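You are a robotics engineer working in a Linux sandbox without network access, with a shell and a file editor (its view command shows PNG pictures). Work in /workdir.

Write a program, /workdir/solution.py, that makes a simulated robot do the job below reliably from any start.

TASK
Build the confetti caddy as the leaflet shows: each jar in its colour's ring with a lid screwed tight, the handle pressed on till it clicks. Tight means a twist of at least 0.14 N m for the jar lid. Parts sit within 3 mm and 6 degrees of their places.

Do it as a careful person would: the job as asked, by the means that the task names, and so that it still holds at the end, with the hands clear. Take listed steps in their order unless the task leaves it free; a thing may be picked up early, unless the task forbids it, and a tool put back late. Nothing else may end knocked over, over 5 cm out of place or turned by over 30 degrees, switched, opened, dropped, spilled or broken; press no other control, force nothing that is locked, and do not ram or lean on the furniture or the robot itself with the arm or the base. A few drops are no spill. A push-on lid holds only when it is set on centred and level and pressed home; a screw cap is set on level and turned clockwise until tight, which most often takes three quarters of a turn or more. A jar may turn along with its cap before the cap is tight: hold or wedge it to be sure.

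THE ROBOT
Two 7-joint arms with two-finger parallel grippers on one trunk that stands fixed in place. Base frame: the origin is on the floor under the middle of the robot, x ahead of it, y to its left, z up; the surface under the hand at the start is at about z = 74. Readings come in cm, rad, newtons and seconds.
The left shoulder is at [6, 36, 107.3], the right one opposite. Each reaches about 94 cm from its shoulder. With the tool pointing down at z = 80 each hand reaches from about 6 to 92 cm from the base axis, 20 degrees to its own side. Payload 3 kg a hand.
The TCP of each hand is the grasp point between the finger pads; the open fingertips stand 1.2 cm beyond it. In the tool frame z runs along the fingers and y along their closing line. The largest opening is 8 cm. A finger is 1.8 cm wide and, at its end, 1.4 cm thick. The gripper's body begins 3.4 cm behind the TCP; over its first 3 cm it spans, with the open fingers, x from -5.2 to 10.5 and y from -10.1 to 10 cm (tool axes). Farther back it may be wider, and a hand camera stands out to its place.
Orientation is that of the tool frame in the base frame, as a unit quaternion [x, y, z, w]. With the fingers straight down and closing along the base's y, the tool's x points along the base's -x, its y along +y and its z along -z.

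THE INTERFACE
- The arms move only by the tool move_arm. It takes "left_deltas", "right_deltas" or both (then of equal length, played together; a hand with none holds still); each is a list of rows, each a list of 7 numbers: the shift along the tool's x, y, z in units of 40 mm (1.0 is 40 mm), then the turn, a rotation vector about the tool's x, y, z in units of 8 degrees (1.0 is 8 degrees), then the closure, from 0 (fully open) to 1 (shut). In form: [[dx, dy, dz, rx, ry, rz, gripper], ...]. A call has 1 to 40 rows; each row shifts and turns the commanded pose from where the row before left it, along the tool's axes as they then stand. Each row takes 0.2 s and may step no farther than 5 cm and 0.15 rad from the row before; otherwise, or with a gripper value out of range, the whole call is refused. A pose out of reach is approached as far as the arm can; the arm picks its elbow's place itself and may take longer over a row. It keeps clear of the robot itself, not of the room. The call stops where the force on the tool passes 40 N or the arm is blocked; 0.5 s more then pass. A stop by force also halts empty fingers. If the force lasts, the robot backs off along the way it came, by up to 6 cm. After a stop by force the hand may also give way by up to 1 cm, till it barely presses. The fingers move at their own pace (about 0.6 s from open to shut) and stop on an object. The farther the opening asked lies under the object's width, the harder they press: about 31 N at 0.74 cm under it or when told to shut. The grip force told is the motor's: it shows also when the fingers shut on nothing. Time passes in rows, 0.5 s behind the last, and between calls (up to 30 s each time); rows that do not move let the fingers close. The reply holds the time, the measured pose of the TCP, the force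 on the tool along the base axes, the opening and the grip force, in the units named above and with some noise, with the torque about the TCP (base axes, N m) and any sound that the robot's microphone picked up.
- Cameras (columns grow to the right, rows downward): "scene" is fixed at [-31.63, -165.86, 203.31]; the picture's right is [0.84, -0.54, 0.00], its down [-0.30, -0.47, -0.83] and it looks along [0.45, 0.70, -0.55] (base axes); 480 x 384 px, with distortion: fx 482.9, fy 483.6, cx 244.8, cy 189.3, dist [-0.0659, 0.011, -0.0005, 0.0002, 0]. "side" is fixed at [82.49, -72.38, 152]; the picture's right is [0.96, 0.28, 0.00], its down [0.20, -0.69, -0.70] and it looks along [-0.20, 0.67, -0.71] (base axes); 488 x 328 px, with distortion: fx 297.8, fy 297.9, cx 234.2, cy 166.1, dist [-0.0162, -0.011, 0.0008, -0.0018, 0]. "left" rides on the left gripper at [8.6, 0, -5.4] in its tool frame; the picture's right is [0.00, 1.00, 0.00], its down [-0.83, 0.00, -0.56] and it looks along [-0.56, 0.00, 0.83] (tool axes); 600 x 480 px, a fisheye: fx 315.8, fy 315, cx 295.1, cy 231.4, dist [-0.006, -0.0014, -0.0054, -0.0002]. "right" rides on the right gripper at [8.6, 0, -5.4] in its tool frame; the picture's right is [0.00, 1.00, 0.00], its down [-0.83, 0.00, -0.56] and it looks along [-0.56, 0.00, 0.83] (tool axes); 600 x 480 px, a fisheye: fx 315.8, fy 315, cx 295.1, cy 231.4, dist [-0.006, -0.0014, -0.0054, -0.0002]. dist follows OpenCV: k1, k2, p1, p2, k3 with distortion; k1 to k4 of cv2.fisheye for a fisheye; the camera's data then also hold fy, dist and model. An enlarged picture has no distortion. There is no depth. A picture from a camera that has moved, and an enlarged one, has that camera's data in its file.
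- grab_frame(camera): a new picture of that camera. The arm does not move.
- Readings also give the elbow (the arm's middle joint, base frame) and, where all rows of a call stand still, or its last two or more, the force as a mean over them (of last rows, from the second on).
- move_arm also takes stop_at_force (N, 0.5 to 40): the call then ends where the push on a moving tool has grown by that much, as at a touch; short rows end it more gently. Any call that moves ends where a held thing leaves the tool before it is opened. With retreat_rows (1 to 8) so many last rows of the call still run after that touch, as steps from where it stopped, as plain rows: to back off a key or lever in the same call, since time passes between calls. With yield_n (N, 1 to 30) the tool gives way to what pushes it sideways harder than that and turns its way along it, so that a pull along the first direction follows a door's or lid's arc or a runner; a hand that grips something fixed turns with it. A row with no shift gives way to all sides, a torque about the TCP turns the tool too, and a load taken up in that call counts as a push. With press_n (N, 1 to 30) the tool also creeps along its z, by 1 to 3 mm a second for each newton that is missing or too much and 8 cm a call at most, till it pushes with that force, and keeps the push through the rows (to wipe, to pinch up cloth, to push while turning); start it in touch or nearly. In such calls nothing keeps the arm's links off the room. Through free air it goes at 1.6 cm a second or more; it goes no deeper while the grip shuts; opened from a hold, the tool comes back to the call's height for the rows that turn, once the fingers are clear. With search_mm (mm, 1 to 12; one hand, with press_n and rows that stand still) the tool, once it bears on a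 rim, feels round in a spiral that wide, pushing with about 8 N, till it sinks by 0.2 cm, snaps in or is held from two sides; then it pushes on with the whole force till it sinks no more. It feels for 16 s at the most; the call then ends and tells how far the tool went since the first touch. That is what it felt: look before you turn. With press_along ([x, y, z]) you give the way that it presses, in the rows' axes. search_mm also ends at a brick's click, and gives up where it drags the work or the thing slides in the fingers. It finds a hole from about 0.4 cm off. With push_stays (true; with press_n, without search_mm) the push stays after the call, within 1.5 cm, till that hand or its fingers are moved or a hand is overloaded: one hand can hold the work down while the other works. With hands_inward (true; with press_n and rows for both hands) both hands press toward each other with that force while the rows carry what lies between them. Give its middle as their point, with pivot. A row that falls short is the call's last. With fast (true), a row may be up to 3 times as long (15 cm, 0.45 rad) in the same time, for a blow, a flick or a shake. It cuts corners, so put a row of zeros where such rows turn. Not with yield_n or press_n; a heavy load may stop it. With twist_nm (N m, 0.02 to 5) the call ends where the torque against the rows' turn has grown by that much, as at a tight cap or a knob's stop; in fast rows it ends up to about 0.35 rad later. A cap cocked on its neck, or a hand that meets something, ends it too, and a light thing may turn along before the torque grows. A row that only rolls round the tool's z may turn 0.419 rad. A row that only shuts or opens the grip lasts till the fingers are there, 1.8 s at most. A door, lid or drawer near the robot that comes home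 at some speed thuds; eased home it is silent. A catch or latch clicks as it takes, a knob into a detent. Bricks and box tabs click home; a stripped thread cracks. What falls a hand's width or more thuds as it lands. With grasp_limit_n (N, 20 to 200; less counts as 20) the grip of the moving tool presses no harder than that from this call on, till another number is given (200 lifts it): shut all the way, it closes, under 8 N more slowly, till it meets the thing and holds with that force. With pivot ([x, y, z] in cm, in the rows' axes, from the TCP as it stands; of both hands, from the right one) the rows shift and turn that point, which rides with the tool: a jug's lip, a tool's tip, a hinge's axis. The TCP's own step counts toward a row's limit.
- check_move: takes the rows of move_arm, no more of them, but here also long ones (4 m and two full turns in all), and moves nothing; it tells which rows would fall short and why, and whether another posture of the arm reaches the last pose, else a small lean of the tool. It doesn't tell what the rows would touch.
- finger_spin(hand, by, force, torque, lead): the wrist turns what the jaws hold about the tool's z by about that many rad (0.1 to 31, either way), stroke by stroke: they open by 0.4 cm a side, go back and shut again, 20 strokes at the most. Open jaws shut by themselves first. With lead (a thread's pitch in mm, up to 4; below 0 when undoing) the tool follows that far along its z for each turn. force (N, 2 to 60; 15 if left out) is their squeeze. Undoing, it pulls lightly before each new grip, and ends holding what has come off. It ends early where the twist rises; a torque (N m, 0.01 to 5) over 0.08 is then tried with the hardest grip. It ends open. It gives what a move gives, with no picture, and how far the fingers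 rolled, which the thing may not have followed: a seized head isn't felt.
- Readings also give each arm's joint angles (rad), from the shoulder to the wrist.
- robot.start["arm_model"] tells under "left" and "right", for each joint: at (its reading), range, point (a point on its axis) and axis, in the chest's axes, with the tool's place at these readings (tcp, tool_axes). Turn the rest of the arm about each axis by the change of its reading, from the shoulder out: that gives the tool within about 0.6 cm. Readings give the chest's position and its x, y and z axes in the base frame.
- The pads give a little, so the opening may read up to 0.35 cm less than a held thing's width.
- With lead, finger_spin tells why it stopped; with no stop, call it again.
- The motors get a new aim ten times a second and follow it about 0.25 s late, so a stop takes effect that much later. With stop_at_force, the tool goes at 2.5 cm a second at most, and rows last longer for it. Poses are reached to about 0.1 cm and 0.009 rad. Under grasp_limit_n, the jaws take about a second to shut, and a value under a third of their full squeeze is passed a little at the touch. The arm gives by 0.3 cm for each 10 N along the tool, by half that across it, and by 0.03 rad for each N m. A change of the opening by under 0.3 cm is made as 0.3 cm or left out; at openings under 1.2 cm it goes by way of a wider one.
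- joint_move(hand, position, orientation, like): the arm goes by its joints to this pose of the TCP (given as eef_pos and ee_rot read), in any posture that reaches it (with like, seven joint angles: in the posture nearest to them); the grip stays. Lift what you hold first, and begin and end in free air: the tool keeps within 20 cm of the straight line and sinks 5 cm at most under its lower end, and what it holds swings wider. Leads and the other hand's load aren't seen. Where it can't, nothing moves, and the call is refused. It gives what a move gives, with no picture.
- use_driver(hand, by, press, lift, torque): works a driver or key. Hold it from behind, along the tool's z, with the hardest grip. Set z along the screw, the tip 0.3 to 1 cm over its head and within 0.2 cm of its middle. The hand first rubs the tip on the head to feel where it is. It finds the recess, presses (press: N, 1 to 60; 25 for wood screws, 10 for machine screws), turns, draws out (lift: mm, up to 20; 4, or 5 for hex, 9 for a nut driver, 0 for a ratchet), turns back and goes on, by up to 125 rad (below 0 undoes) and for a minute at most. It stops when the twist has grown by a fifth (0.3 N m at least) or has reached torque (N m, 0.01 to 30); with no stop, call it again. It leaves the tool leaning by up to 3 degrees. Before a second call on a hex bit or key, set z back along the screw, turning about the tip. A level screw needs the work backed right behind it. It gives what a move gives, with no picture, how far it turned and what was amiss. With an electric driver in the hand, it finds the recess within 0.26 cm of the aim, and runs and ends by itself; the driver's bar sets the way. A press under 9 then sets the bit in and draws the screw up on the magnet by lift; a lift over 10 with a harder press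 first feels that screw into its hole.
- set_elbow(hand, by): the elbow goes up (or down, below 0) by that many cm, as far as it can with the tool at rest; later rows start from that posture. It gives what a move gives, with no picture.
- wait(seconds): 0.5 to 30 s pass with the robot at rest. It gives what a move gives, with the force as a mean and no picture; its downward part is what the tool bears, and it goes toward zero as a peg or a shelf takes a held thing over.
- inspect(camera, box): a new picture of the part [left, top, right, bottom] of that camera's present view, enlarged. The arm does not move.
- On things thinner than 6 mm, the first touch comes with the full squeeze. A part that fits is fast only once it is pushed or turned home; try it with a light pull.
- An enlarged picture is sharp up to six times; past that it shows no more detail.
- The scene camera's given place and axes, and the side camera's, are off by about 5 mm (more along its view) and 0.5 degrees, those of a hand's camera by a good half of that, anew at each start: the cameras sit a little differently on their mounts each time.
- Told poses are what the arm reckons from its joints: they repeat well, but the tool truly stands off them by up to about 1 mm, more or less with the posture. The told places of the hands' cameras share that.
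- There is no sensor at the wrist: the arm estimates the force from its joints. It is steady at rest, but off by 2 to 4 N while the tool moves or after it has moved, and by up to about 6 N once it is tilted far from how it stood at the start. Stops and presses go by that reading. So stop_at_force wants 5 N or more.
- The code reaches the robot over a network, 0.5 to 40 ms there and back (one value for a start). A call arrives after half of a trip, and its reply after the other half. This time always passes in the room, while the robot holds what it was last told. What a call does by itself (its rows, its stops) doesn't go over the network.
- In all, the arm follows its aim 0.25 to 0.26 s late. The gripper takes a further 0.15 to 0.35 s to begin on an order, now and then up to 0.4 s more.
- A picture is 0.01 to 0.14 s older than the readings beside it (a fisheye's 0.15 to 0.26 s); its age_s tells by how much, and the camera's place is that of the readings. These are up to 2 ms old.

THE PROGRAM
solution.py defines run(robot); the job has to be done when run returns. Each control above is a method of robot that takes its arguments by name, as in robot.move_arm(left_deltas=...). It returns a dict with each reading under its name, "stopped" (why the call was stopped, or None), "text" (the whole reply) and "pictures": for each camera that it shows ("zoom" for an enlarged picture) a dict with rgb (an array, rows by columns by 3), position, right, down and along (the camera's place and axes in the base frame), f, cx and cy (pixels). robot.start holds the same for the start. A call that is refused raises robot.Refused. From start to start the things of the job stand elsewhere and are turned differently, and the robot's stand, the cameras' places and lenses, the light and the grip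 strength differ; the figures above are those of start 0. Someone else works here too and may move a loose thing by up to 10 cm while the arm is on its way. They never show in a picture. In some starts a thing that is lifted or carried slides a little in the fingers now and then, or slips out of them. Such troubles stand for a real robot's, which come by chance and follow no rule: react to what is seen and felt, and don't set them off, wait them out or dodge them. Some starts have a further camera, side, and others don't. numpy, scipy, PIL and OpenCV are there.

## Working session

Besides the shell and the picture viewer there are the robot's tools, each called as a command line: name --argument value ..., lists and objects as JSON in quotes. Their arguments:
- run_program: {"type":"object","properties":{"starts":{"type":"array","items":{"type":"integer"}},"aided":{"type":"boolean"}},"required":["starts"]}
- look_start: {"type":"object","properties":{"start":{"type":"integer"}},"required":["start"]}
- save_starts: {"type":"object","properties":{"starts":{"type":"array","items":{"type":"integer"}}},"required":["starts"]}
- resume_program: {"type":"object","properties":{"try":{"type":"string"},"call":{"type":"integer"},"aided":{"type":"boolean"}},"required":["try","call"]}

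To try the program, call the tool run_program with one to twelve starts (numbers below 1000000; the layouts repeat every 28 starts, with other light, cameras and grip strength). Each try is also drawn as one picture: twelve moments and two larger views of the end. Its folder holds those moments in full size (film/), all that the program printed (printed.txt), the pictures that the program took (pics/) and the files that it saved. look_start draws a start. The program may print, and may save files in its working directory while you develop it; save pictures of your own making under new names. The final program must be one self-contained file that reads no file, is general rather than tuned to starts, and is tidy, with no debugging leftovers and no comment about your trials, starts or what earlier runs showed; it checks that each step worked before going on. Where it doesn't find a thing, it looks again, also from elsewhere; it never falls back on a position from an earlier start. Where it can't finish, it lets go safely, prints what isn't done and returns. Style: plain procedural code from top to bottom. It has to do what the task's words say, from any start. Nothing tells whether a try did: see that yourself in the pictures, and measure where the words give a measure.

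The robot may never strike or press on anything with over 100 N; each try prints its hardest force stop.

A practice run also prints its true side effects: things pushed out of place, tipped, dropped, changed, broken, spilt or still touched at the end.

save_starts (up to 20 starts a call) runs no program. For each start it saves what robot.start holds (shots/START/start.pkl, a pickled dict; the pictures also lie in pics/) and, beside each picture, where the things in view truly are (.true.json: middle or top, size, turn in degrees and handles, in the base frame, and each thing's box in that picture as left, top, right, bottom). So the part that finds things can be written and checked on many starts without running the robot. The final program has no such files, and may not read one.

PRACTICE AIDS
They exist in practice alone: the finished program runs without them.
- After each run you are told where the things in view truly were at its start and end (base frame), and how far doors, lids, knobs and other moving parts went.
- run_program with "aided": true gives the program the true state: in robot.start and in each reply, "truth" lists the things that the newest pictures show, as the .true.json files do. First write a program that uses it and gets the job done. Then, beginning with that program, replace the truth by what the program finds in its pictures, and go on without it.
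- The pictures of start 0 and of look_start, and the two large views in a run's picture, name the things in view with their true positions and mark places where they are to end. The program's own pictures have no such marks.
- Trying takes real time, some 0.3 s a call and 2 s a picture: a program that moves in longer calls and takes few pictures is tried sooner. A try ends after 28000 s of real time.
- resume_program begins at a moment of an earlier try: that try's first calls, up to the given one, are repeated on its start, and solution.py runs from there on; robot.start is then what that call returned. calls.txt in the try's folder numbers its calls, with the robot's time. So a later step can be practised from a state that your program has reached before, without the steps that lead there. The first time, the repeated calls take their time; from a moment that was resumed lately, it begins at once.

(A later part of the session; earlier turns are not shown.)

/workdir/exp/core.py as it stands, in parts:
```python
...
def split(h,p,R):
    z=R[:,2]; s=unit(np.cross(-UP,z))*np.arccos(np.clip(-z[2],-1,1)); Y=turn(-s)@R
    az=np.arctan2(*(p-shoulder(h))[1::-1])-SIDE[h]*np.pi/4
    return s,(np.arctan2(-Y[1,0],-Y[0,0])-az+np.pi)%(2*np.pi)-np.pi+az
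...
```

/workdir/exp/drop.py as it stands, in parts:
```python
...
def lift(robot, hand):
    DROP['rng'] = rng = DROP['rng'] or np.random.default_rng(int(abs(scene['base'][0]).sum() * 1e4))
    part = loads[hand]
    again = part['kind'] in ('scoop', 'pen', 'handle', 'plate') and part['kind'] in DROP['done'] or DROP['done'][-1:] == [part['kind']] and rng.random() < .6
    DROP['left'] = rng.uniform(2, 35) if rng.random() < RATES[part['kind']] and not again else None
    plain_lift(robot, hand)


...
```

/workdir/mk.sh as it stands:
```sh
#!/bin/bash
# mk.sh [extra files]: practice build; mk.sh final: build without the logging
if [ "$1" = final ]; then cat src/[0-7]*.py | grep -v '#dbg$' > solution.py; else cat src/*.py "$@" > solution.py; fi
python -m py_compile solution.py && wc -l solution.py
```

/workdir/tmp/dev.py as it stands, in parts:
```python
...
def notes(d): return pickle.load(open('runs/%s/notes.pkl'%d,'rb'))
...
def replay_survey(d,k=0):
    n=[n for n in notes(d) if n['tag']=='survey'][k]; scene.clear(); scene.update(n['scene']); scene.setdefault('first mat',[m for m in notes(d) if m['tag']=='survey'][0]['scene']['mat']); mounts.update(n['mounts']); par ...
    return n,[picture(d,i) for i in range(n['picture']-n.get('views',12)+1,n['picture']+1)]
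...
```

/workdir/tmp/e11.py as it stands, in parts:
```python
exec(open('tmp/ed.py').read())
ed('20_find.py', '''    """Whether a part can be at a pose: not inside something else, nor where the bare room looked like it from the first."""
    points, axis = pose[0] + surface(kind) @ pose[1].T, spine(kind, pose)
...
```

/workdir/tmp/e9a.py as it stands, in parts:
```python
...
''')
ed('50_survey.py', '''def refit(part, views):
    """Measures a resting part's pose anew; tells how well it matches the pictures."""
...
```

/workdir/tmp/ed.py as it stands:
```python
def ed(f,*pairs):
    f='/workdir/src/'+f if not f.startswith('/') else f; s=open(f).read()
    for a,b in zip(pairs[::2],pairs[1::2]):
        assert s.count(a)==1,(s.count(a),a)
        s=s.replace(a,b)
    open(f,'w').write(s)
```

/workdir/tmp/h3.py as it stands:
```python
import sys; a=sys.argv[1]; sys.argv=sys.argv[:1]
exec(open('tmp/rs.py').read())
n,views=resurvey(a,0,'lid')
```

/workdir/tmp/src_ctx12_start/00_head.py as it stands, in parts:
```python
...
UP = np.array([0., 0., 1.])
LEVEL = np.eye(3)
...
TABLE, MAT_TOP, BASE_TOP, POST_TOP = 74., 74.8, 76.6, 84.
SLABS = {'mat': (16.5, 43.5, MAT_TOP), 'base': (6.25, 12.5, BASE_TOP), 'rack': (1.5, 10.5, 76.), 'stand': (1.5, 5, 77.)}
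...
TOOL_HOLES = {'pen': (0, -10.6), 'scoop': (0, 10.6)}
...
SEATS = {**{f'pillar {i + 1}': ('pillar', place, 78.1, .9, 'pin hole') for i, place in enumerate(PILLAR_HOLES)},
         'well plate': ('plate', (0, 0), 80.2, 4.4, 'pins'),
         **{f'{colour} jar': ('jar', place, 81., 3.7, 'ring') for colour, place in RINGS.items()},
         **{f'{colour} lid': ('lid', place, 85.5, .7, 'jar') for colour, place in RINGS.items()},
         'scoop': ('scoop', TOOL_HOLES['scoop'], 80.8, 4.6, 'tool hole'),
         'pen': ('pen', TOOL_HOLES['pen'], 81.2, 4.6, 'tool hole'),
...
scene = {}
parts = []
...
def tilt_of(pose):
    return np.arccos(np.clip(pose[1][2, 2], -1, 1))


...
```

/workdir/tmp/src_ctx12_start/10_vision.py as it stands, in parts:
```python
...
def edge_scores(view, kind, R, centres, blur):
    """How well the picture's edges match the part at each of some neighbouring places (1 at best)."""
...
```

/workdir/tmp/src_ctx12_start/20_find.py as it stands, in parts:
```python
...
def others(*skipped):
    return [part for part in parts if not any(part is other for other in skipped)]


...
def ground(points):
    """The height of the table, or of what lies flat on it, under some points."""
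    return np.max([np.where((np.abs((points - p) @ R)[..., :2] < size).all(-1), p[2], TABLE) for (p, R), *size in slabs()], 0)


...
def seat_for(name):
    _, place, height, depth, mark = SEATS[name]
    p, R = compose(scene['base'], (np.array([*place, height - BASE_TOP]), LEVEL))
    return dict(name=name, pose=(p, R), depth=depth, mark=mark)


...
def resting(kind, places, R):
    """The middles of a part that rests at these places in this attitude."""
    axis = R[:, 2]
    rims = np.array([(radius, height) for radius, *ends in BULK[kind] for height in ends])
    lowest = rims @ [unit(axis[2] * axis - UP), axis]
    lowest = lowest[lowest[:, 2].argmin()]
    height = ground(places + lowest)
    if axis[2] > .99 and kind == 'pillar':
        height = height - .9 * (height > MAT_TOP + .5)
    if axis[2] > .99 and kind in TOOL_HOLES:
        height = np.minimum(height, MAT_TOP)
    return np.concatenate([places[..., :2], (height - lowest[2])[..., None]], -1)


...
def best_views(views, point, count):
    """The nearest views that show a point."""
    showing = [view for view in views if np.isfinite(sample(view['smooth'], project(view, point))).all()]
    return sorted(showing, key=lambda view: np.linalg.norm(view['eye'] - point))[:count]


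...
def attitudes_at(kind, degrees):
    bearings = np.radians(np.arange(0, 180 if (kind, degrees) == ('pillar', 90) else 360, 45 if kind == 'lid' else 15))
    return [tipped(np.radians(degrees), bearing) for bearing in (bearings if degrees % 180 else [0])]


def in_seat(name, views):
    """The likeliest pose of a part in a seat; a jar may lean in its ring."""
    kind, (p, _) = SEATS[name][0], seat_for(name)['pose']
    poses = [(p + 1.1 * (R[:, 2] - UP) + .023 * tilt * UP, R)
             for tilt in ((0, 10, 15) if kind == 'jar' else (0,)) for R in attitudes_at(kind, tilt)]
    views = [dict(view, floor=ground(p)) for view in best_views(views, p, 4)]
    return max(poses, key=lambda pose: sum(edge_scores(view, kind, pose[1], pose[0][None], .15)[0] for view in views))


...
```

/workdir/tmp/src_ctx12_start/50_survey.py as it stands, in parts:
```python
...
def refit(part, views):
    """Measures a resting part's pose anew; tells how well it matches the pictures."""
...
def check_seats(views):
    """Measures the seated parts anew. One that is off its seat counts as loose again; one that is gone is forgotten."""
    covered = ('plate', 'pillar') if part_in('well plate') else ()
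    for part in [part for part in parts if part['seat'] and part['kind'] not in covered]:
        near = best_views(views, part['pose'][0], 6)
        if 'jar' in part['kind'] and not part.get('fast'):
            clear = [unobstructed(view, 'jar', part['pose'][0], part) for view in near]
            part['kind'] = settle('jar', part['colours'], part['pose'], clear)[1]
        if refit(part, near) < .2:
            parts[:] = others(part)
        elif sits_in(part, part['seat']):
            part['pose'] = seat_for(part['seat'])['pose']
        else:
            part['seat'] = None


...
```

View /workdir/tmp/m.png

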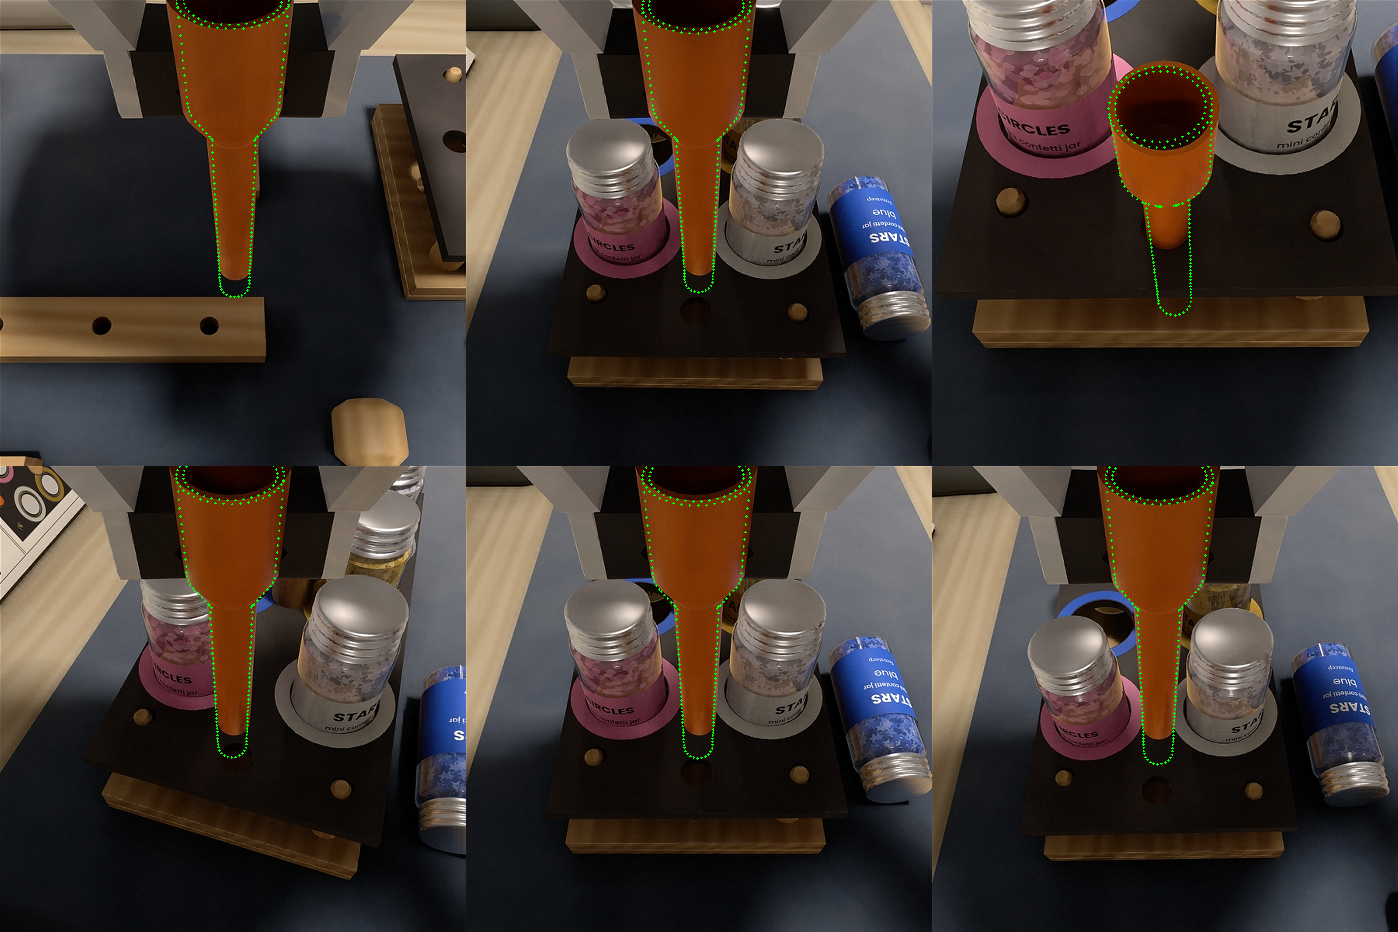

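```bash
cd /workdir && export OMP_NUM_THREADS=1; python - <<'E'
exec(open('tmp/ed.py').read())
ed('20_find.py', """        height = np.minimum(height, MAT_TOP)
""", """        height = np.where(height == SLABS['stand'][2], MAT_TOP, height)
""", '''    """The likeliest pose of a part in a seat; a jar may lean in its ring."""
    kind, (p, _) = SEATS[name][0], seat_for(name)['pose']
    poses = [(p + 1.1 * (R[:, 2] - UP) + .023 * tilt * UP, R)
             for tilt in ((0, 10, 15) if kind == 'jar' else (0,)) for R in attitudes_at(kind, tilt)]
''', '''    """The likeliest pose of a part in a seat; a jar may lean in its ring, a tool may stand beside its hole in the base."""
    kind, (p, _) = SEATS[name][0], seat_for(name)['pose']
    poses = [(p + 1.1 * (R[:, 2] - UP) + .023 * tilt * UP, R)
             for tilt in ((0, 10, 15) if kind == 'jar' else (0,)) for R in attitudes_at(kind, tilt)]
    poses += [(p + UP, LEVEL)] * (kind in TOOL_HOLES)
''')
E
cat > tmp/t1.py <<'E'
import sys; A=sys.argv[1:]; sys.argv=sys.argv[:1]
exec(open('tmp/rs.py').read())
for a in A:
    d,c=a.split(':'); d=d.replace('_','_start')
    S=[n for n in notes(d) if n['tag']=='survey']; k=next(i for i,n in enumerate(S) if n['call']>=int(c)); n,views=replay_survey(d,k)
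    print(a,scene['stand'][0][2]==77,end=' ')
    for name in TOOL_HOLES:
        p,_=seat_for(name)['pose']; vs=[dict(v,floor=ground(p)) for v in best_views(views,p,4)]
        print(name,[round(float(sum(edge_scores(v,name,LEVEL,(p+h*UP)[None],.15)[0] for v in vs)),2) for h in (0,1)],end=' ')
    print()
E
python tmp/t1.py 034_19:1015 036_32:700 036_34:740 036_45:740 036_46:860 036_46:950 036_47:700 036_49:740 036_51:770; python tmp/rs.py 034_start19 940 scoop;  python tmp/rs.py 034_start19 1015 scoop; python tmp/rs.py 034_start19 1109 scoop
```

```text
034_19:1015 True pen [0.33, 0.09] scoop [0.27, 0.39] 
036_32:700 True pen [1.4, 0.6] scoop [2.49, 1.15] 
036_34:740 True pen [1.97, 0.9] scoop [2.79, 1.07] 
036_45:740 True pen [1.73, 0.86] scoop [2.39, 1.03] 
036_46:860 True pen [1.72, 0.88] scoop [2.57, 1.07] 
036_46:950 True pen [1.81, 0.93] scoop [2.64, 1.05] 
036_47:700 True pen [1.72, 0.87] scoop [2.79, 1.13] 
036_49:740 True pen [1.95, 0.9] scoop [2.69, 1.02] 
036_51:770 True pen [1.73, 1.01] scoop [2.95, 1.23] 
034_start19 950 views 12 11s gone ['scoop [-7.7, 21.5, 80.0] 0'] new ['scoop [-7.7, 21.5, 81.2] 0'] missing []
    scoop [-7.7 21.5 81.2] [0. 0. 1.] 0.91 0.86
034_start19 1015 views 12 13s gone ['scoop [-0.1, 10.8, 80.9] 6', 'blue jar [-10.2, 4.8, 76.7] 89', 'lid [16.4, -26.4, 74.7] 23'] new ['blue jar* [-10.2, 4.8, 76.8] 89'] missing ['scoop']
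034_start19 1147 views 36 20s gone [] new ['scoop [-1.1, 11.5, 85.5] 17'] missing []
    scoop [-1.1 11.5 85.5] [-0.25  0.17  0.95] 0.23 0.33
```

```bash
cd /workdir && export OMP_NUM_THREADS=1; python - <<'E'
exec(open('tmp/ed.py').read())
ed('20_find.py', '''    poses = [(p + 1.1 * (R[:, 2] - UP) + .023 * tilt * UP, R)
             for tilt in ((0, 10, 15) if kind == 'jar' else (0,)) for R in attitudes_at(kind, tilt)]
    poses += [(p + UP, LEVEL)] * (kind in TOOL_HOLES)
''', '''    leans = [(0, 0)] + [(10, .23), (15, .35)] * (kind == 'jar') + [(6, .9), (11, .9)] * (kind in TOOL_HOLES)
    poses = [(p + 1.1 * (R[:, 2] - UP) + rise * UP, R) for tilt, rise in leans for R in attitudes_at(kind, tilt)]
''')
E
python tmp/rs.py 034_start19 1015 scoop; python tmp/rs.py 034_start19 1109 scoop; python - <<'E'
exec(open('tmp/dev.py').read())
N=notes('034_start19')
for n in N:
    if n['tag']=='refit' and n['kind']=='scoop' and n['call']>970: print(n['call'],[t for t in n['truth'] if 'scoop' in t[0]])
E
```

```text
034_start19 1015 views 12 9s gone ['scoop [-0.1, 10.8, 80.9] 6', 'blue jar [-10.2, 4.8, 76.7] 89', 'lid [16.4, -26.4, 74.7] 23'] new ['scoop [-0.1, 10.9, 81.7] 8', 'blue jar* [-10.2, 4.8, 76.8] 89'] missing []
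    scoop [-0.1 10.9 81.7] [-0.03  0.14  0.99] 0.77 0.77
034_start19 1147 views 12 9s gone [] new ['scoop [-0.1, 10.8, 81.8] 8'] missing []
    scoop [-0.1 10.8 81.8] [0.   0.15 0.99] 0.77 0.77
976 [('confetti scoop', [73.8, 11.5, 81.7], 120.0, 8)]
1015 [('confetti scoop', [73.8, 11.5, 81.7], 120.0, 8)]
1021 [('confetti scoop', [73.8, 11.5, 81.7], 120.0, 8)]
1023 [('confetti scoop', [73.8, 11.5, 81.7], 120.0, 8)]
1084 [('confetti scoop', [73.8, 11.5, 81.7], 107.0, 8)]
```

```bash
cd /workdir && export OMP_NUM_THREADS=1; python - <<'E'
exec(open('tmp/ed.py').read())
ed('50_survey.py', '''        if refit(part, near) < .2:
            parts[:] = others(part)
''', '''        if part['kind'] in TOOL_HOLES:
            part['pose'] = in_seat(part['seat'], views)
        if refit(part, near) < .2:
            parts[:] = others(part)
''')
E
cat > tmp/t2.py <<'E'
import sys,glob; sys.argv=sys.argv[:1]
exec(open('tmp/rs.py').read())
for f in sorted(glob.glob('runs/03[236]_start*/notes.pkl'))+['runs/034_start19/notes.pkl']:
    d=f[5:-10]; S=[n for n in notes(d) if n['tag']=='survey']; k=len(S)-1
    if d=='034_start19': k=next(i for i,n in enumerate(S) if n['call']>=1015)
    n,views=replay_survey(d,k); out=[]
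    for part in parts:
        if part['kind'] in TOOL_HOLES and (part['seat'] or d=='034_start19' and part['kind']=='scoop'):
            part['pose']=in_seat(part['kind'],views); t=np.degrees(tilt_of(part['pose'])); q=refit(part,best_views(views,part['pose'][0],6))
            out.append('%s %d q%.2f %s %d'%(part['kind'],t,q,(part['pose'][0]-seat_for(part['kind'])['pose'][0]).round(2),np.degrees(tilt_of(part['pose']))))
    print(d,*out,flush=True)
E
python tmp/t2.py
```

```text
032_start1
032_start10 scoop 0 q0.72 [-0.08  0.03  0.  ] 0 pen 0 q0.55 [-0.02  0.02  0.05] 0
032_start12
032_start13 scoop 0 q0.76 [ 0.07 -0.04 -0.01] 0 pen 0 q0.61 [-0.09 -0.12  0.01] 0
032_start14 scoop 0 q0.75 [-0.02 -0.01  0.01] 0 pen 0 q0.58 [0.03 0.03 0.01] 0
032_start15
032_start16 scoop 0 q0.73 [-0.09  0.08 -0.03] 0 pen 0 q0.54 [-0.02  0.05  0.01] 0
032_start9 scoop 0 q0.75 [-0.04  0.14  0.02] 0 pen 0 q0.54 [0.03 0.05 0.05] 0
033_start1 scoop 0 q0.72 [-0.05  0.12 -0.03] 0 pen 0 q0.53 [0.04 0.15 0.03] 0
033_start12 scoop 0 q0.78 [-0.05  0.05 -0.01] 0
033_start15 scoop 0 q0.78 [ 0.09 -0.03  0.  ] 0 pen 0 q0.61 [-0.01  0.05 -0.02] 0
033_start20 scoop 0 q0.78 [-0.02  0.1  -0.  ] 0 pen 0 q0.56 [-0.09  0.08  0.01] 0
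033_start22 scoop 0 q0.71 [ 0.04 -0.13  0.02] 0 pen 0 q0.52 [ 0.07 -0.11  0.01] 0
033_start24 scoop 0 q0.78 [ 0.18 -0.06 -0.01] 0 pen 0 q0.55 [-0.03  0.07  0.02] 0
033_start3
033_start5 scoop 0 q0.70 [-0.02  0.1   0.01] 0 pen 0 q0.56 [-0.08  0.06  0.02] 0
036_start28
036_start32 scoop 0 q0.75 [0.   0.02 0.01] 0 pen 0 q0.53 [-0.08  0.06  0.01] 0
036_start34 scoop 0 q0.78 [-0.01  0.05 -0.02] 0 pen 0 q0.62 [ 0.05  0.06 -0.02] 0
036_start45 scoop 0 q0.78 [0.11 0.08 0.03] 0 pen 0 q0.59 [-0.11  0.02  0.01] 0
036_start46 scoop 0 q0.76 [0.05 0.12 0.03] 0 pen 0 q0.59 [0.02 0.03 0.03] 0
036_start47 scoop 0 q0.76 [-0.06  0.05  0.  ] 0 pen 0 q0.56 [ 0.05 -0.06  0.04] 0
036_start49 scoop 0 q0.77 [0.05 0.01 0.04] 0 pen 0 q0.56 [-0.03 -0.04  0.01] 0
036_start51 scoop 0 q0.76 [0.01 0.03 0.02] 0 pen 0 q0.57 [0.07 0.01 0.02] 0
034_start19 scoop 10 q0.78 [-0.1   0.3   0.91] 8
```

```bash
cd /workdir && sed -i "s/RATES = .*/RATES = {'pillar': .15, 'plate': .3, 'jar': .2, 'closed jar': .3, 'lid': .2, 'scoop': .7, 'pen': .7, 'handle': .3}/; s/rng.uniform(2, 35)/rng.uniform(4, 50 if part['kind'] in ('scoop', 'pen', 'pillar', 'jar', 'plate') else 35)/" exp/drop.py && ./mk.sh exp/drop.py
```

```text
1942 solution.py
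```

run_program --starts '[53,54,55,31,40,56,39,30]' --aided true

```text
start 53: the program ran to its end; ended at 2550 s after 1275 calls; force stops 0; side effects: none; picture: runs/037_start53/film.png
truly, at the start (base frame, cm): wooden pillar middle [55.9, 38.8, 77.5], turned -90.0 degrees; wooden pillar middle [52.9, 27.2, 77.2], turned -89.0 degrees; wooden pillar middle [60.8, 30.6, 75.6], turned -91.0 degrees; wooden pillar middle [59.4, 22.2, 77.2], turned 116.0 degrees; well plate middle [69.4, 30.0, 77.4], turned -90.0 degrees; white confetti jar middle [72.2, -30.4, 79.2], turned -68.0 degrees; gold confetti jar middle [58.8, -21.9, 79.2], turned -30.0 degrees; silver confetti jar middle [72.4, -38.6, 79.2], turned -51.0 degrees; pink confetti jar middle [65.9, -40.9, 79.2], turned 11.0 degrees; blue confetti jar middle [74.6, -19.5, 79.2], turned 158.0 degrees; green confetti jar middle [64.4, -28.7, 79.2], turned 0.0 degrees; confetti scoop middle [48.6, 32.5, 80.0], turned -90.0 degrees; picker pen middle [48.6, 38.5, 80.4], turned -90.0 degrees; jar lid middle [42.8, -40.4, 75.2], turned -146.0 degrees; jar lid middle [48.6, -28.7, 75.5], turned 90.0 degrees; jar lid middle [48.6, -36.9, 75.5], turned 90.0 degrees
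truly, at the end (base frame, cm): wooden pillar middle [59.5, -10.2, 78.1], turned 76.0 degrees; wooden pillar middle [68.5, 10.2, 78.1], turned -88.0 degrees; wooden pillar middle [59.5, 11.2, 78.1], turned 64.0 degrees; wooden pillar middle [68.5, -9.3, 78.1], turned 56.0 degrees; well plate middle [63.9, 0.4, 81.0], turned -90.0 degrees; white confetti jar middle [60.5, 6.6, 81.0], turned -71.0 degrees; gold confetti jar middle [60.7, 0.5, 81.0], turned 12.0 degrees; silver confetti jar middle [60.5, -5.8, 81.0], turned 32.0 degrees; pink confetti jar middle [48.5, -11.4, 76.6], turned -46.0 degrees; blue confetti jar middle [67.4, 0.5, 81.0], turned 79.0 degrees; green confetti jar middle [67.3, -5.8, 81.0], turned 146.0 degrees; confetti scoop middle [63.9, 11.0, 80.8], turned -105.0 degrees; picker pen middle [48.8, 33.7, 82.4], turned -99.0 degrees; jar lid middle [60.5, -5.8, 85.2], turned -173.0 degrees; jar lid middle [67.3, -5.8, 85.2], turned 22.0 degrees; jar lid middle [60.5, 6.6, 85.2], turned -50.0 degrees
Looking again: the right arm did not get to its aim: the held thing left the tool (test)
Looking again: the left arm did not get to its aim: the held thing left the tool (test)
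Looking again: the left arm did not get to its aim: the held thing left the tool (test)
Looking again: the left arm did not get to its aim: the held thing left the tool (test)
gave up pink jar
Looking again: the right arm did not get to its aim: the held thing left the tool (test)
Looking again: the left arm did not get to its aim: the held thing left the tool (test)
Looking again: no part for the green jar is in sight and in reach
Looking again: the right arm did not get to its aim: the held thing left the tool (test)
Looking again: the gold jar did not come along
Looking again: the right arm did not get to its aim: the held thing left the tool (test)
Looking again: the left arm did not get to its aim: the held thing left the tool (test)
Looking again: the fingers met something beside the pen
Looking again: the fingers met something beside the pen
gave up pen
Looking again: the right arm did not get to its aim: the held thing left the tool (test)
The caddy is built.
sim 2550 real 4578 calls 1275

start 54: the program ran to its end; ended at 1323 s after 648 calls; force stops 0; side effects: caddy pillar0 on the floor; picture: runs/037_start54/film.png
truly, at the start (base frame, cm): wooden pillar middle [60.9, 48.8, 77.5], turned -90.0 degrees; wooden pillar middle [65.2, 40.6, 77.2], turned -37.0 degrees; wooden pillar middle [56.2, 38.3, 75.6], turned 89.0 degrees; wooden pillar middle [48.0, 16.9, 76.4], turned -31.0 degrees; well plate middle [74.4, 40.0, 77.4], turned -90.0 degrees; white confetti jar middle [77.6, -18.7, 79.2], turned 0.0 degrees; gold confetti jar middle [52.9, -14.6, 79.2], turned -37.0 degrees; silver confetti jar middle [77.6, -26.9, 79.2], turned 0.0 degrees; pink confetti jar middle [68.0, -29.9, 79.2], turned 45.0 degrees; blue confetti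 jar middle [79.7, -4.7, 79.2], turned -18.0 degrees; green confetti jar middle [68.7, -16.5, 79.2], turned -5.0 degrees; confetti scoop middle [53.6, 42.5, 80.0], turned -90.0 degrees; picker pen middle [53.6, 48.5, 80.4], turned -90.0 degrees; jar lid middle [46.9, -10.1, 74.7], turned 174.0 degrees; jar lid middle [61.3, -14.5, 75.5], turned 30.0 degrees; jar lid middle [54.7, -23.3, 75.5], turned 174.0 degrees
truly, at the end (base frame, cm): wooden pillar middle [33.5, 26.1, 0.8], turned 64.0 degrees; wooden pillar middle [73.4, 20.4, 78.1], turned -52.0 degrees; wooden pillar middle [64.3, 21.3, 78.1], turned 167.0 degrees; wooden pillar middle [73.4, 0.8, 78.1], turned -44.0 degrees; well plate middle [74.4, 40.0, 77.4], turned -90.0 degrees; white confetti jar middle [77.6, -18.7, 79.2], turned 0.0 degrees; gold confetti jar middle [52.9, -14.6, 79.2], turned -37.0 degrees; silver confetti jar middle [77.6, -26.9, 79.2], turned 0.0 degrees; pink confetti jar middle [68.0, -29.9, 79.2], turned 45.0 degrees; blue confetti jar middle [79.7, -4.7, 79.2], turned -18.0 degrees; green confetti jar middle [68.7, -16.5, 79.2], turned -4.0 degrees; confetti scoop middle [53.6, 42.5, 80.0], turned -90.0 degrees; picker pen middle [53.6, 48.5, 80.4], turned -90.0 degrees; jar lid middle [46.9, -10.1, 74.7], turned 174.0 degrees; jar lid middle [61.3, -14.5, 75.5], turned 30.0 degrees; jar lid middle [54.7, -23.3, 75.5], turned 174.0 degrees
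Looking again: the left arm did not get to its aim: the held thing left the tool (test)
Looking again: the pillar is not where it was
Looking again: no part for the pillar 3 is in sight and in reach
Looking again: the pillar is not where it was
Looking again: no part for the pillar 3 is in sight and in reach
Looking again: the pillar is not where it was
Looking again: no part for the pillar 3 is in sight and in reach
Looking again: no part for the pillar 3 is in sight and in reach
Not done: pillar 3, well plate, pink jar, blue jar, green jar, white jar, gold jar, silver jar, pink lid, blue lid, green lid, white lid, gold lid, silver lid, scoop, pen, handle
sim 1323 real 4507 calls 648

start 55: the program ran to its end; ended at 1825 s after 836 calls; force stops 0; side effects: caddy silver on the floor; caddy lid3 on the floor; picture: runs/037_start55/film.png
truly, at the start (base frame, cm): wooden pillar middle [65.9, 43.8, 77.5], turned -90.0 degrees; wooden pillar middle [70.8, 35.0, 77.2], turned 180.0 degrees; wooden pillar middle [60.8, 34.5, 75.6], turned -90.0 degrees; wooden pillar middle [52.8, 16.3, 76.4], turned -78.0 degrees; well plate middle [79.4, 35.0, 77.4], turned -90.0 degrees; white confetti jar middle [84.8, -17.8, 79.2], turned -99.0 degrees; gold confetti jar middle [66.1, -14.9, 79.2], turned -101.0 degrees; silver confetti jar middle [59.2, -17.9, 79.2], turned 60.0 degrees; pink confetti jar middle [75.2, -35.2, 79.2], turned -10.0 degrees; blue confetti jar middle [52.0, -29.4, 78.4], turned -144.0 degrees; green confetti jar middle [72.1, -28.8, 79.2], turned -36.0 degrees; confetti scoop middle [58.6, 37.5, 80.0], turned -90.0 degrees; picker pen middle [58.6, 43.5, 80.4], turned -90.0 degrees; jar lid middle [54.3, -11.6, 75.5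], turned 147.0 degrees; jar lid middle [58.6, -23.7, 75.5], turned 90.0 degrees; jar lid middle [58.6, -31.9, 75.5], turned 90.0 degrees
truly, at the end (base frame, cm): wooden pillar middle [69.4, -5.1, 78.1], turned 180.0 degrees; wooden pillar middle [78.4, 15.4, 78.1], turned 1.0 degrees; wooden pillar middle [69.4, 16.3, 78.1], turned -135.0 degrees; wooden pillar middle [78.4, -4.2, 78.1], turned 14.0 degrees; well plate middle [73.9, 5.6, 81.0], turned -90.0 degrees; white confetti jar middle [70.6, 11.9, 81.0], turned -13.0 degrees; gold confetti jar middle [64.5, -14.4, 76.6], turned 156.0 degrees; silver confetti jar middle [35.2, 5.0, 1.9], turned 63.0 degrees; pink confetti jar middle [72.2, -12.3, 76.6], turned -77.0 degrees; blue confetti jar middle [77.3, 5.5, 81.0], turned -53.0 degrees; green confetti jar middle [77.5, -0.6, 81.0], turned 10.0 degrees; confetti scoop middle [58.6, 37.5, 80.0], turned -90.0 degrees; picker pen middle [58.6, 43.5, 80.4], turned -90.0 degrees; jar lid middle [54.3, -11.6, 75.5], turned 147.0 degrees; jar lid middle [58.8, -23.7, 75.5], turned 89.0 degrees; jar lid middle [58.6, -31.9, 75.5], turned 90.0 degrees
Looking again: the left arm did not get to its aim: the held thing left the tool (test)
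Looking again: the pillar does not sit in the fingers as it should
Looking again: the right arm did not get to its aim: the held thing left the tool (test)
Looking again: the right arm did not get to its aim: the held thing left the tool (test)
Looking again: the right arm did not get to its aim: the held thing left the tool (test)
Looking again: a jar beside the lid has moved
Looking again: a jar beside the lid has moved
Looking again: a jar beside the lid has moved
Looking again: a jar beside the lid has moved
Looking again: a jar beside the lid has moved
Not done: pink jar, gold jar, silver jar, pink lid, blue lid, green lid, white lid, gold lid, silver lid, scoop, pen, handle
sim 1825 real 10601 calls 836

start 31: the program ran to its end; ended at 3015 s after 1363 calls; force stops 0; side effects: none; picture: runs/037_start31/film.png
truly, at the start (base frame, cm): wooden pillar middle [52.3, 40.0, 77.2], turned -171.0 degrees; wooden pillar middle [59.4, 38.7, 77.2], turned -18.0 degrees; wooden pillar middle [55.9, 38.4, 77.5], turned -90.0 degrees; wooden pillar middle [46.7, 26.8, 77.2], turned 70.0 degrees; well plate middle [69.4, 40.0, 77.4], turned -90.0 degrees; white confetti jar middle [72.6, -18.7, 79.2], turned 0.0 degrees; gold confetti jar middle [69.3, -5.7, 79.2], turned -170.0 degrees; silver confetti jar middle [72.6, -26.9, 79.2], turned 0.0 degrees; pink confetti jar middle [63.4, -21.2, 79.2], turned 151.0 degrees; blue confetti jar middle [81.6, -4.9, 77.9], turned 70.0 degrees; green confetti jar middle [57.1, -31.3, 79.2], turned 156.0 degrees; confetti scoop middle [48.6, 42.5, 80.0], turned -90.0 degrees; picker pen middle [48.6, 48.5, 80.4], turned -90.0 degrees; jar lid middle [44.5, -7.7, 75.5], turned 56.0 degrees; jar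 lid middle [48.6, -18.7, 75.5], turned 90.0 degrees; jar lid middle [49.2, -25.0, 75.5], turned -167.0 degrees
truly, at the end (base frame, cm): wooden pillar middle [59.4, -0.2, 78.1], turned -95.0 degrees; wooden pillar middle [59.4, 21.2, 78.1], turned -13.0 degrees; wooden pillar middle [68.4, 0.6, 78.1], turned 130.0 degrees; well plate middle [63.9, 10.4, 81.0], turned -91.0 degrees; white confetti jar middle [60.5, 16.7, 81.0], turned 120.0 degrees; gold confetti jar middle [60.5, 10.4, 81.0], turned -28.0 degrees; silver confetti jar middle [60.4, 4.3, 81.0], turned 51.0 degrees; pink confetti jar middle [67.3, 16.7, 81.0], turned -45.0 degrees; blue confetti jar middle [83.4, -4.9, 78.4], turned 65.0 degrees; green confetti jar middle [67.3, 4.2, 81.0], turned 151.0 degrees; confetti scoop middle [63.9, 21.0, 80.8], turned 150.0 degrees; picker pen middle [62.9, -29.0, 75.4], turned -32.0 degrees; jar lid middle [60.5, 16.7, 85.2], turned -113.0 degrees; jar lid middle [60.5, 10.4, 85.2], turned -53.0 degrees; jar lid middle [49.2, -25.0, 75.5], turned -167.0 degrees; jar lid middle [67.3, 16.7, 85.2], turned 133.0 degrees
Looking again: the left arm did not get to its aim: the held thing left the tool (test)
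Looking again: the left arm did not get to its aim: the held thing left the tool (test)
Looking again: the right arm did not get to its aim: the held thing left the tool (test)
Looking again: no part for the blue jar is in sight and in reach
Looking again: no part for the blue jar is in sight and in reach
gave up blue jar
Looking again: the right arm did not get to its aim: the held thing left the tool (test)
Looking again: the right arm did not get to its aim: the held thing left the tool (test)
Looking again: the left arm did not get to its aim: the held thing left the tool (test)
Looking again: the left arm did not get to its aim: the held thing left the tool (test)
Looking again: the left arm did not get to its aim: the held thing left the tool (test)
Looking again: the pen did not go home
Looking again: the pen did not go home
gave up pen
Looking again: the left arm did not get to its aim: the held thing left the tool (test)
The caddy is built.
sim 3015 real 5946 calls 1363

start 40: the program ran to its end; ended at 2146 s after 1015 calls; force stops 0; side effects: none; picture: runs/037_start40/film.png
truly, at the start (base frame, cm): wooden pillar middle [60.9, 33.8, 77.5], turned -90.0 degrees; wooden pillar middle [60.9, 28.6, 77.5], turned -90.0 degrees; wooden pillar middle [58.5, 22.3, 77.2], turned 108.0 degrees; wooden pillar middle [84.8, -6.4, 74.8], turned -82.0 degrees; well plate middle [74.4, 25.0, 77.4], turned -90.0 degrees; white confetti jar middle [79.3, -33.1, 79.2], turned -141.0 degrees; gold confetti jar middle [54.6, -20.0, 79.2], turned 103.0 degrees; silver confetti jar middle [77.6, -41.9, 79.2], turned 0.0 degrees; pink confetti jar middle [68.4, -41.9, 79.2], turned -143.0 degrees; blue confetti jar middle [77.3, -21.4,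 79.2], turned -1.0 degrees; green confetti jar middle [69.3, -31.8, 79.2], turned -142.0 degrees; confetti scoop middle [53.6, 27.5, 80.0], turned -90.0 degrees; picker pen middle [53.6, 33.5, 80.4], turned -90.0 degrees; jar lid middle [47.8, -36.7, 75.2], turned 134.0 degrees; jar lid middle [62.0, -34.8, 75.5], turned 88.0 degrees; jar lid middle [54.3, -40.0, 75.5], turned 24.0 degrees
truly, at the end (base frame, cm): wooden pillar middle [64.2, -15.1, 78.1], turned 29.0 degrees; wooden pillar middle [73.5, 5.3, 78.1], turned 136.0 degrees; wooden pillar middle [73.3, -14.3, 78.1], turned 3.0 degrees; wooden pillar middle [64.5, 6.3, 78.1], turned 15.0 degrees; well plate middle [68.9, -4.5, 81.0], turned -91.0 degrees; white confetti jar middle [65.6, 1.8, 81.0], turned -19.0 degrees; gold confetti jar middle [65.4, -4.4, 81.0], turned 157.0 degrees; silver confetti jar middle [65.3, -10.6, 81.0], turned 74.0 degrees; pink confetti jar middle [72.3, 1.8, 81.0], turned -57.0 degrees; blue confetti jar middle [72.3, -4.4, 81.0], turned 66.0 degrees; green confetti jar middle [72.2, -10.6, 81.0], turned -39.0 degrees; confetti scoop middle [69.0, 6.1, 80.8], turned 149.0 degrees; picker pen middle [68.7, -15.1, 81.2], turned 65.0 degrees; jar lid middle [65.4, -4.4, 85.2], turned -62.0 degrees; jar lid middle [72.3, -4.4, 85.2], turned -60.0 degrees; jar lid middle [65.6, 1.8, 85.2], turned 6.0 degrees
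Looking again: the plate did not come along
Looking again: the right arm did not get to its aim: the held thing left the tool (test)
Looking again: the right arm did not get to its aim: the held thing left the tool (test)
Looking again: the left arm did not get to its aim: the held thing left the tool (test)
Looking again: the pen did not come along
Looking again: the left arm did not get to its aim: the held thing left the tool (test)
The caddy is built.
sim 2146 real 3942 calls 1015

start 56: the program ran to its end; ended at 1869 s after 925 calls; force stops 0; side effects: none; picture: runs/037_start56/film.png
truly, at the start (base frame, cm): wooden pillar middle [65.9, 38.8, 77.5], turned -90.0 degrees; wooden pillar middle [65.9, 33.6, 77.5], turned -90.0 degrees; wooden pillar middle [70.0, 27.2, 77.2], turned -12.0 degrees; wooden pillar middle [55.7, 28.5, 77.2], turned -165.0 degrees; well plate middle [79.4, 30.0, 77.4], turned -90.0 degrees; white confetti jar middle [85.3, -27.4, 79.2], turned 0.0 degrees; gold confetti jar middle [64.4, -23.0, 79.2], turned 134.0 degrees; silver confetti jar middle [81.9, -34.4, 79.2], turned 155.0 degrees; pink confetti jar middle [74.0, -40.2, 79.2], turned 82.0 degrees; blue confetti jar middle [73.7, -22.8, 79.2], turned -34.0 degrees; green confetti jar middle [74.0, -31.9, 79.2], turned -22.0 degrees; confetti scoop middle [58.6, 32.5, 80.0], turned -90.0 degrees; picker pen middle [58.6, 38.5, 80.4], turned -90.0 degrees; jar lid middle [52.0, -22.9, 74.7], turned -107.0 degrees; jar lid middle [60.4, -29.8, 75.5], turned -172.0 degrees; jar lid middle [58.6, -36.9, 75.5], turned 90.0 degrees
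truly, at the end (base frame, cm): wooden pillar middle [69.4, 11.2, 78.1], turned 46.0 degrees; wooden pillar middle [78.4, 10.3, 78.1], turned 76.0 degrees; wooden pillar middle [78.4, -9.3, 78.1], turned 125.0 degrees; wooden pillar middle [69.4, -10.2, 78.1], turned -6.0 degrees; well plate middle [73.9, 0.5, 81.0], turned -90.0 degrees; white confetti jar middle [70.5, 6.7, 81.0], turned 121.0 degrees; gold confetti jar middle [70.5, 0.6, 81.0], turned 118.0 degrees; silver confetti jar middle [70.6, -5.6, 81.0], turned 144.0 degrees; pink confetti jar middle [77.3, 6.7, 81.0], turned -124.0 degrees; blue confetti jar middle [77.3, 0.5, 81.0], turned 76.0 degrees; green confetti jar middle [77.3, -5.7, 81.0], turned 42.0 degrees; confetti scoop middle [73.9, 11.1, 80.8], turned 138.0 degrees; picker pen middle [73.8, -10.1, 81.2], turned -60.0 degrees; jar lid middle [70.5, 6.7, 85.2], turned 91.0 degrees; jar lid middle [77.3, -5.7, 85.2], turned 63.0 degrees; jar lid middle [70.5, 0.6, 85.2], turned -14.0 degrees
Looking again: the right arm did not get to its aim: the held thing left the tool (test)
Looking again: the lid did not come along
Looking again: the left arm did not get to its aim: the held thing left the tool (test)
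Looking again: the fingers met something beside the handle
Looking again: the right arm did not get to its aim: the held thing left the tool (test)
Looking again: the right arm did not get to its aim: stopped in row 21 (right hand): the held thing left the tool; the commanded pose is now th
gave up handle
Looking again: end
The caddy is built.
sim 1869 real 3446 calls 925

start 39: the program ran to its end; ended at 2271 s after 1118 calls; force stops 0; side effects: none; picture: runs/037_start39/film.png
truly, at the start (base frame, cm): wooden pillar middle [55.9, 33.8, 77.5], turned -90.0 degrees; wooden pillar middle [59.1, 25.4, 77.2], turned -119.0 degrees; wooden pillar middle [52.1, 25.7, 76.2], turned -97.0 degrees; wooden pillar middle [48.1, -6.6, 77.2], turned 81.0 degrees; well plate middle [69.4, 25.0, 77.4], turned -90.0 degrees; white confetti jar middle [74.3, -34.3, 79.2], turned -33.0 degrees; gold confetti jar middle [62.7, -25.2, 79.2], turned 157.0 degrees; silver confetti jar middle [41.8, -36.3, 78.4], turned -114.0 degrees; pink confetti jar middle [63.0, -46.4, 79.2], turned 112.0 degrees; blue confetti jar middle [70.6, -20.9, 79.2], turned -114.0 degrees; green confetti jar middle [66.5, -34.8, 79.2], turned -131.0 degrees; confetti scoop middle [48.6, 27.5, 80.0], turned -90.0 degrees; picker pen middle [48.6, 33.5, 80.4], turned -90.0 degrees; jar lid middle [50.9, -25.5, 75.5], turned -15.0 degrees; jar lid middle [48.6, -33.7, 75.5], turned 90.0 degrees; jar lid middle [50.7, -41.2, 75.5], turned -59.0 degrees
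truly, at the end (base frame, cm): wooden pillar middle [59.6, -15.0, 78.1], turned 0.0 degrees; wooden pillar middle [68.7, 5.4, 78.1], turned -135.0 degrees; wooden pillar middle [59.6, 6.4, 78.1], turned 75.0 degrees; wooden pillar middle [68.6, -14.1, 78.1], turned 143.0 degrees; well plate middle [64.1, -4.4, 81.0], turned -90.0 degrees; white confetti jar middle [60.8, 2.0, 81.0], turned 149.0 degrees; gold confetti jar middle [60.8, -4.4, 81.0], turned -6.0 degrees; silver confetti jar middle [60.6, -10.6, 81.0], turned -37.0 degrees; pink confetti jar middle [67.6, 1.8, 81.0], turned -107.0 degrees; blue confetti jar middle [81.2, -16.6, 78.4], turned 34.0 degrees; green confetti jar middle [67.4, -10.5, 81.0], turned -101.0 degrees; confetti scoop middle [64.1, 6.2, 80.8], turned -135.0 degrees; picker pen middle [64.0, -14.9, 81.2], turned 19.0 degrees; jar lid middle [67.6, 1.8, 85.2], turned -158.0 degrees; jar lid middle [60.8, 2.0, 85.2], turned 93.0 degrees; jar lid middle [60.8, -4.4, 85.2], turned -56.0 degrees
Looking again: the pillar did not stay where it was put
Looking again: the right arm did not get to its aim: stopped in row 5 (right hand): the held thing left the tool; the commanded pose is now the
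Looking again: the fingers missed the blue jar
Looking again: the fingers missed the blue jar
gave up blue jar
Looking again: the white jar did not come along
Looking again: the right arm did not get to its aim: the held thing left the tool (test)
Looking again: the right arm did not get to its aim: the held thing left the tool (test)
Looking again: the left arm did not get to its aim: the held thing left the tool (test)
Looking again: the left arm did not get to its aim: the held thing left the tool (test)
The caddy is built.
sim 2271 real 4545 calls 1118

start 30: the program ran to its end; ended at 2372 s after 1238 calls; force stops 0; side effects: caddy scoop on the floor; picture: runs/037_start30/film.png
truly, at the start (base frame, cm): wooden pillar middle [70.9, 38.8, 77.5], turned -90.0 degrees; wooden pillar middle [70.9, 33.6, 77.5], turned -90.0 degrees; wooden pillar middle [66.1, 26.4, 75.6], turned -80.0 degrees; wooden pillar middle [64.5, 16.0, 77.2], turned 31.0 degrees; well plate middle [84.4, 30.0, 77.4], turned -90.0 degrees; white confetti jar middle [56.8, -21.9, 78.4], turned -70.0 degrees; gold confetti jar middle [66.8, -14.2, 79.2], turned 172.0 degrees; silver confetti jar middle [86.8, -25.8, 79.2], turned 100.0 degrees; pink confetti jar middle [82.1, -39.0, 79.2], turned 81.0 degrees; blue confetti jar middle [81.4, -18.2, 79.2], turned -55.0 degrees; green confetti jar middle [78.5, -25.4, 79.2], turned 178.0 degrees; confetti scoop middle [63.6, 32.5, 80.0], turned -90.0 degrees; picker pen middle [63.6, 38.5, 80.4], turned -90.0 degrees; jar lid middle [58.0, -38.2, 75.2], turned -48.0 degrees; jar lid middle [63.6, -28.7, 75.5], turned 90.0 degrees; jar lid middle [63.6, -36.9, 75.5], turned 90.0 degrees
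truly, at the end (base frame, cm): wooden pillar middle [74.3, -10.4, 78.1], turned 17.0 degrees; wooden pillar middle [83.3, 10.2, 78.1], turned 57.0 degrees; wooden pillar middle [74.3, 11.0, 78.1], turned -135.0 degrees; wooden pillar middle [83.3, -9.4, 78.1], turned 76.0 degrees; well plate middle [78.8, 0.3, 81.0], turned -90.0 degrees; white confetti jar middle [75.5, 6.5, 81.0], turned -58.0 degrees; gold confetti jar middle [75.4, 0.3, 81.0], turned -122.0 degrees; silver confetti jar middle [75.4, -5.9, 81.0], turned -159.0 degrees; pink confetti jar middle [82.2, 6.5, 81.0], turned 134.0 degrees; blue confetti jar middle [82.2, 0.3, 81.0], turned -17.0 degrees; green confetti jar middle [82.3, -5.9, 81.0], turned -124.0 degrees; confetti scoop middle [37.1, 23.7, 0.9], turned 96.0 degrees; picker pen middle [78.8, -10.3, 81.2], turned 138.0 degrees; jar lid middle [75.4, -5.9, 85.2], turned -77.0 degrees; jar lid middle [75.5, 6.5, 85.2], turned -108.0 degrees; jar lid middle [75.4, 0.3, 85.2], turned -40.0 degrees
Looking again: the left arm did not get to its aim: the held thing left the tool (test)
Looking again: the left arm did not get to its aim: the held thing left the tool (test)
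Looking again: no part for the scoop is in sight and in reach
Looking again: no part for the scoop is in sight and in reach
gave up scoop
Looking again: the left arm did not get to its aim: the held thing left the tool (test)
Looking again: the left arm did not get to its aim: the held thing left the tool (test)
The caddy is built.
sim 2372 real 4421 calls 1238
```

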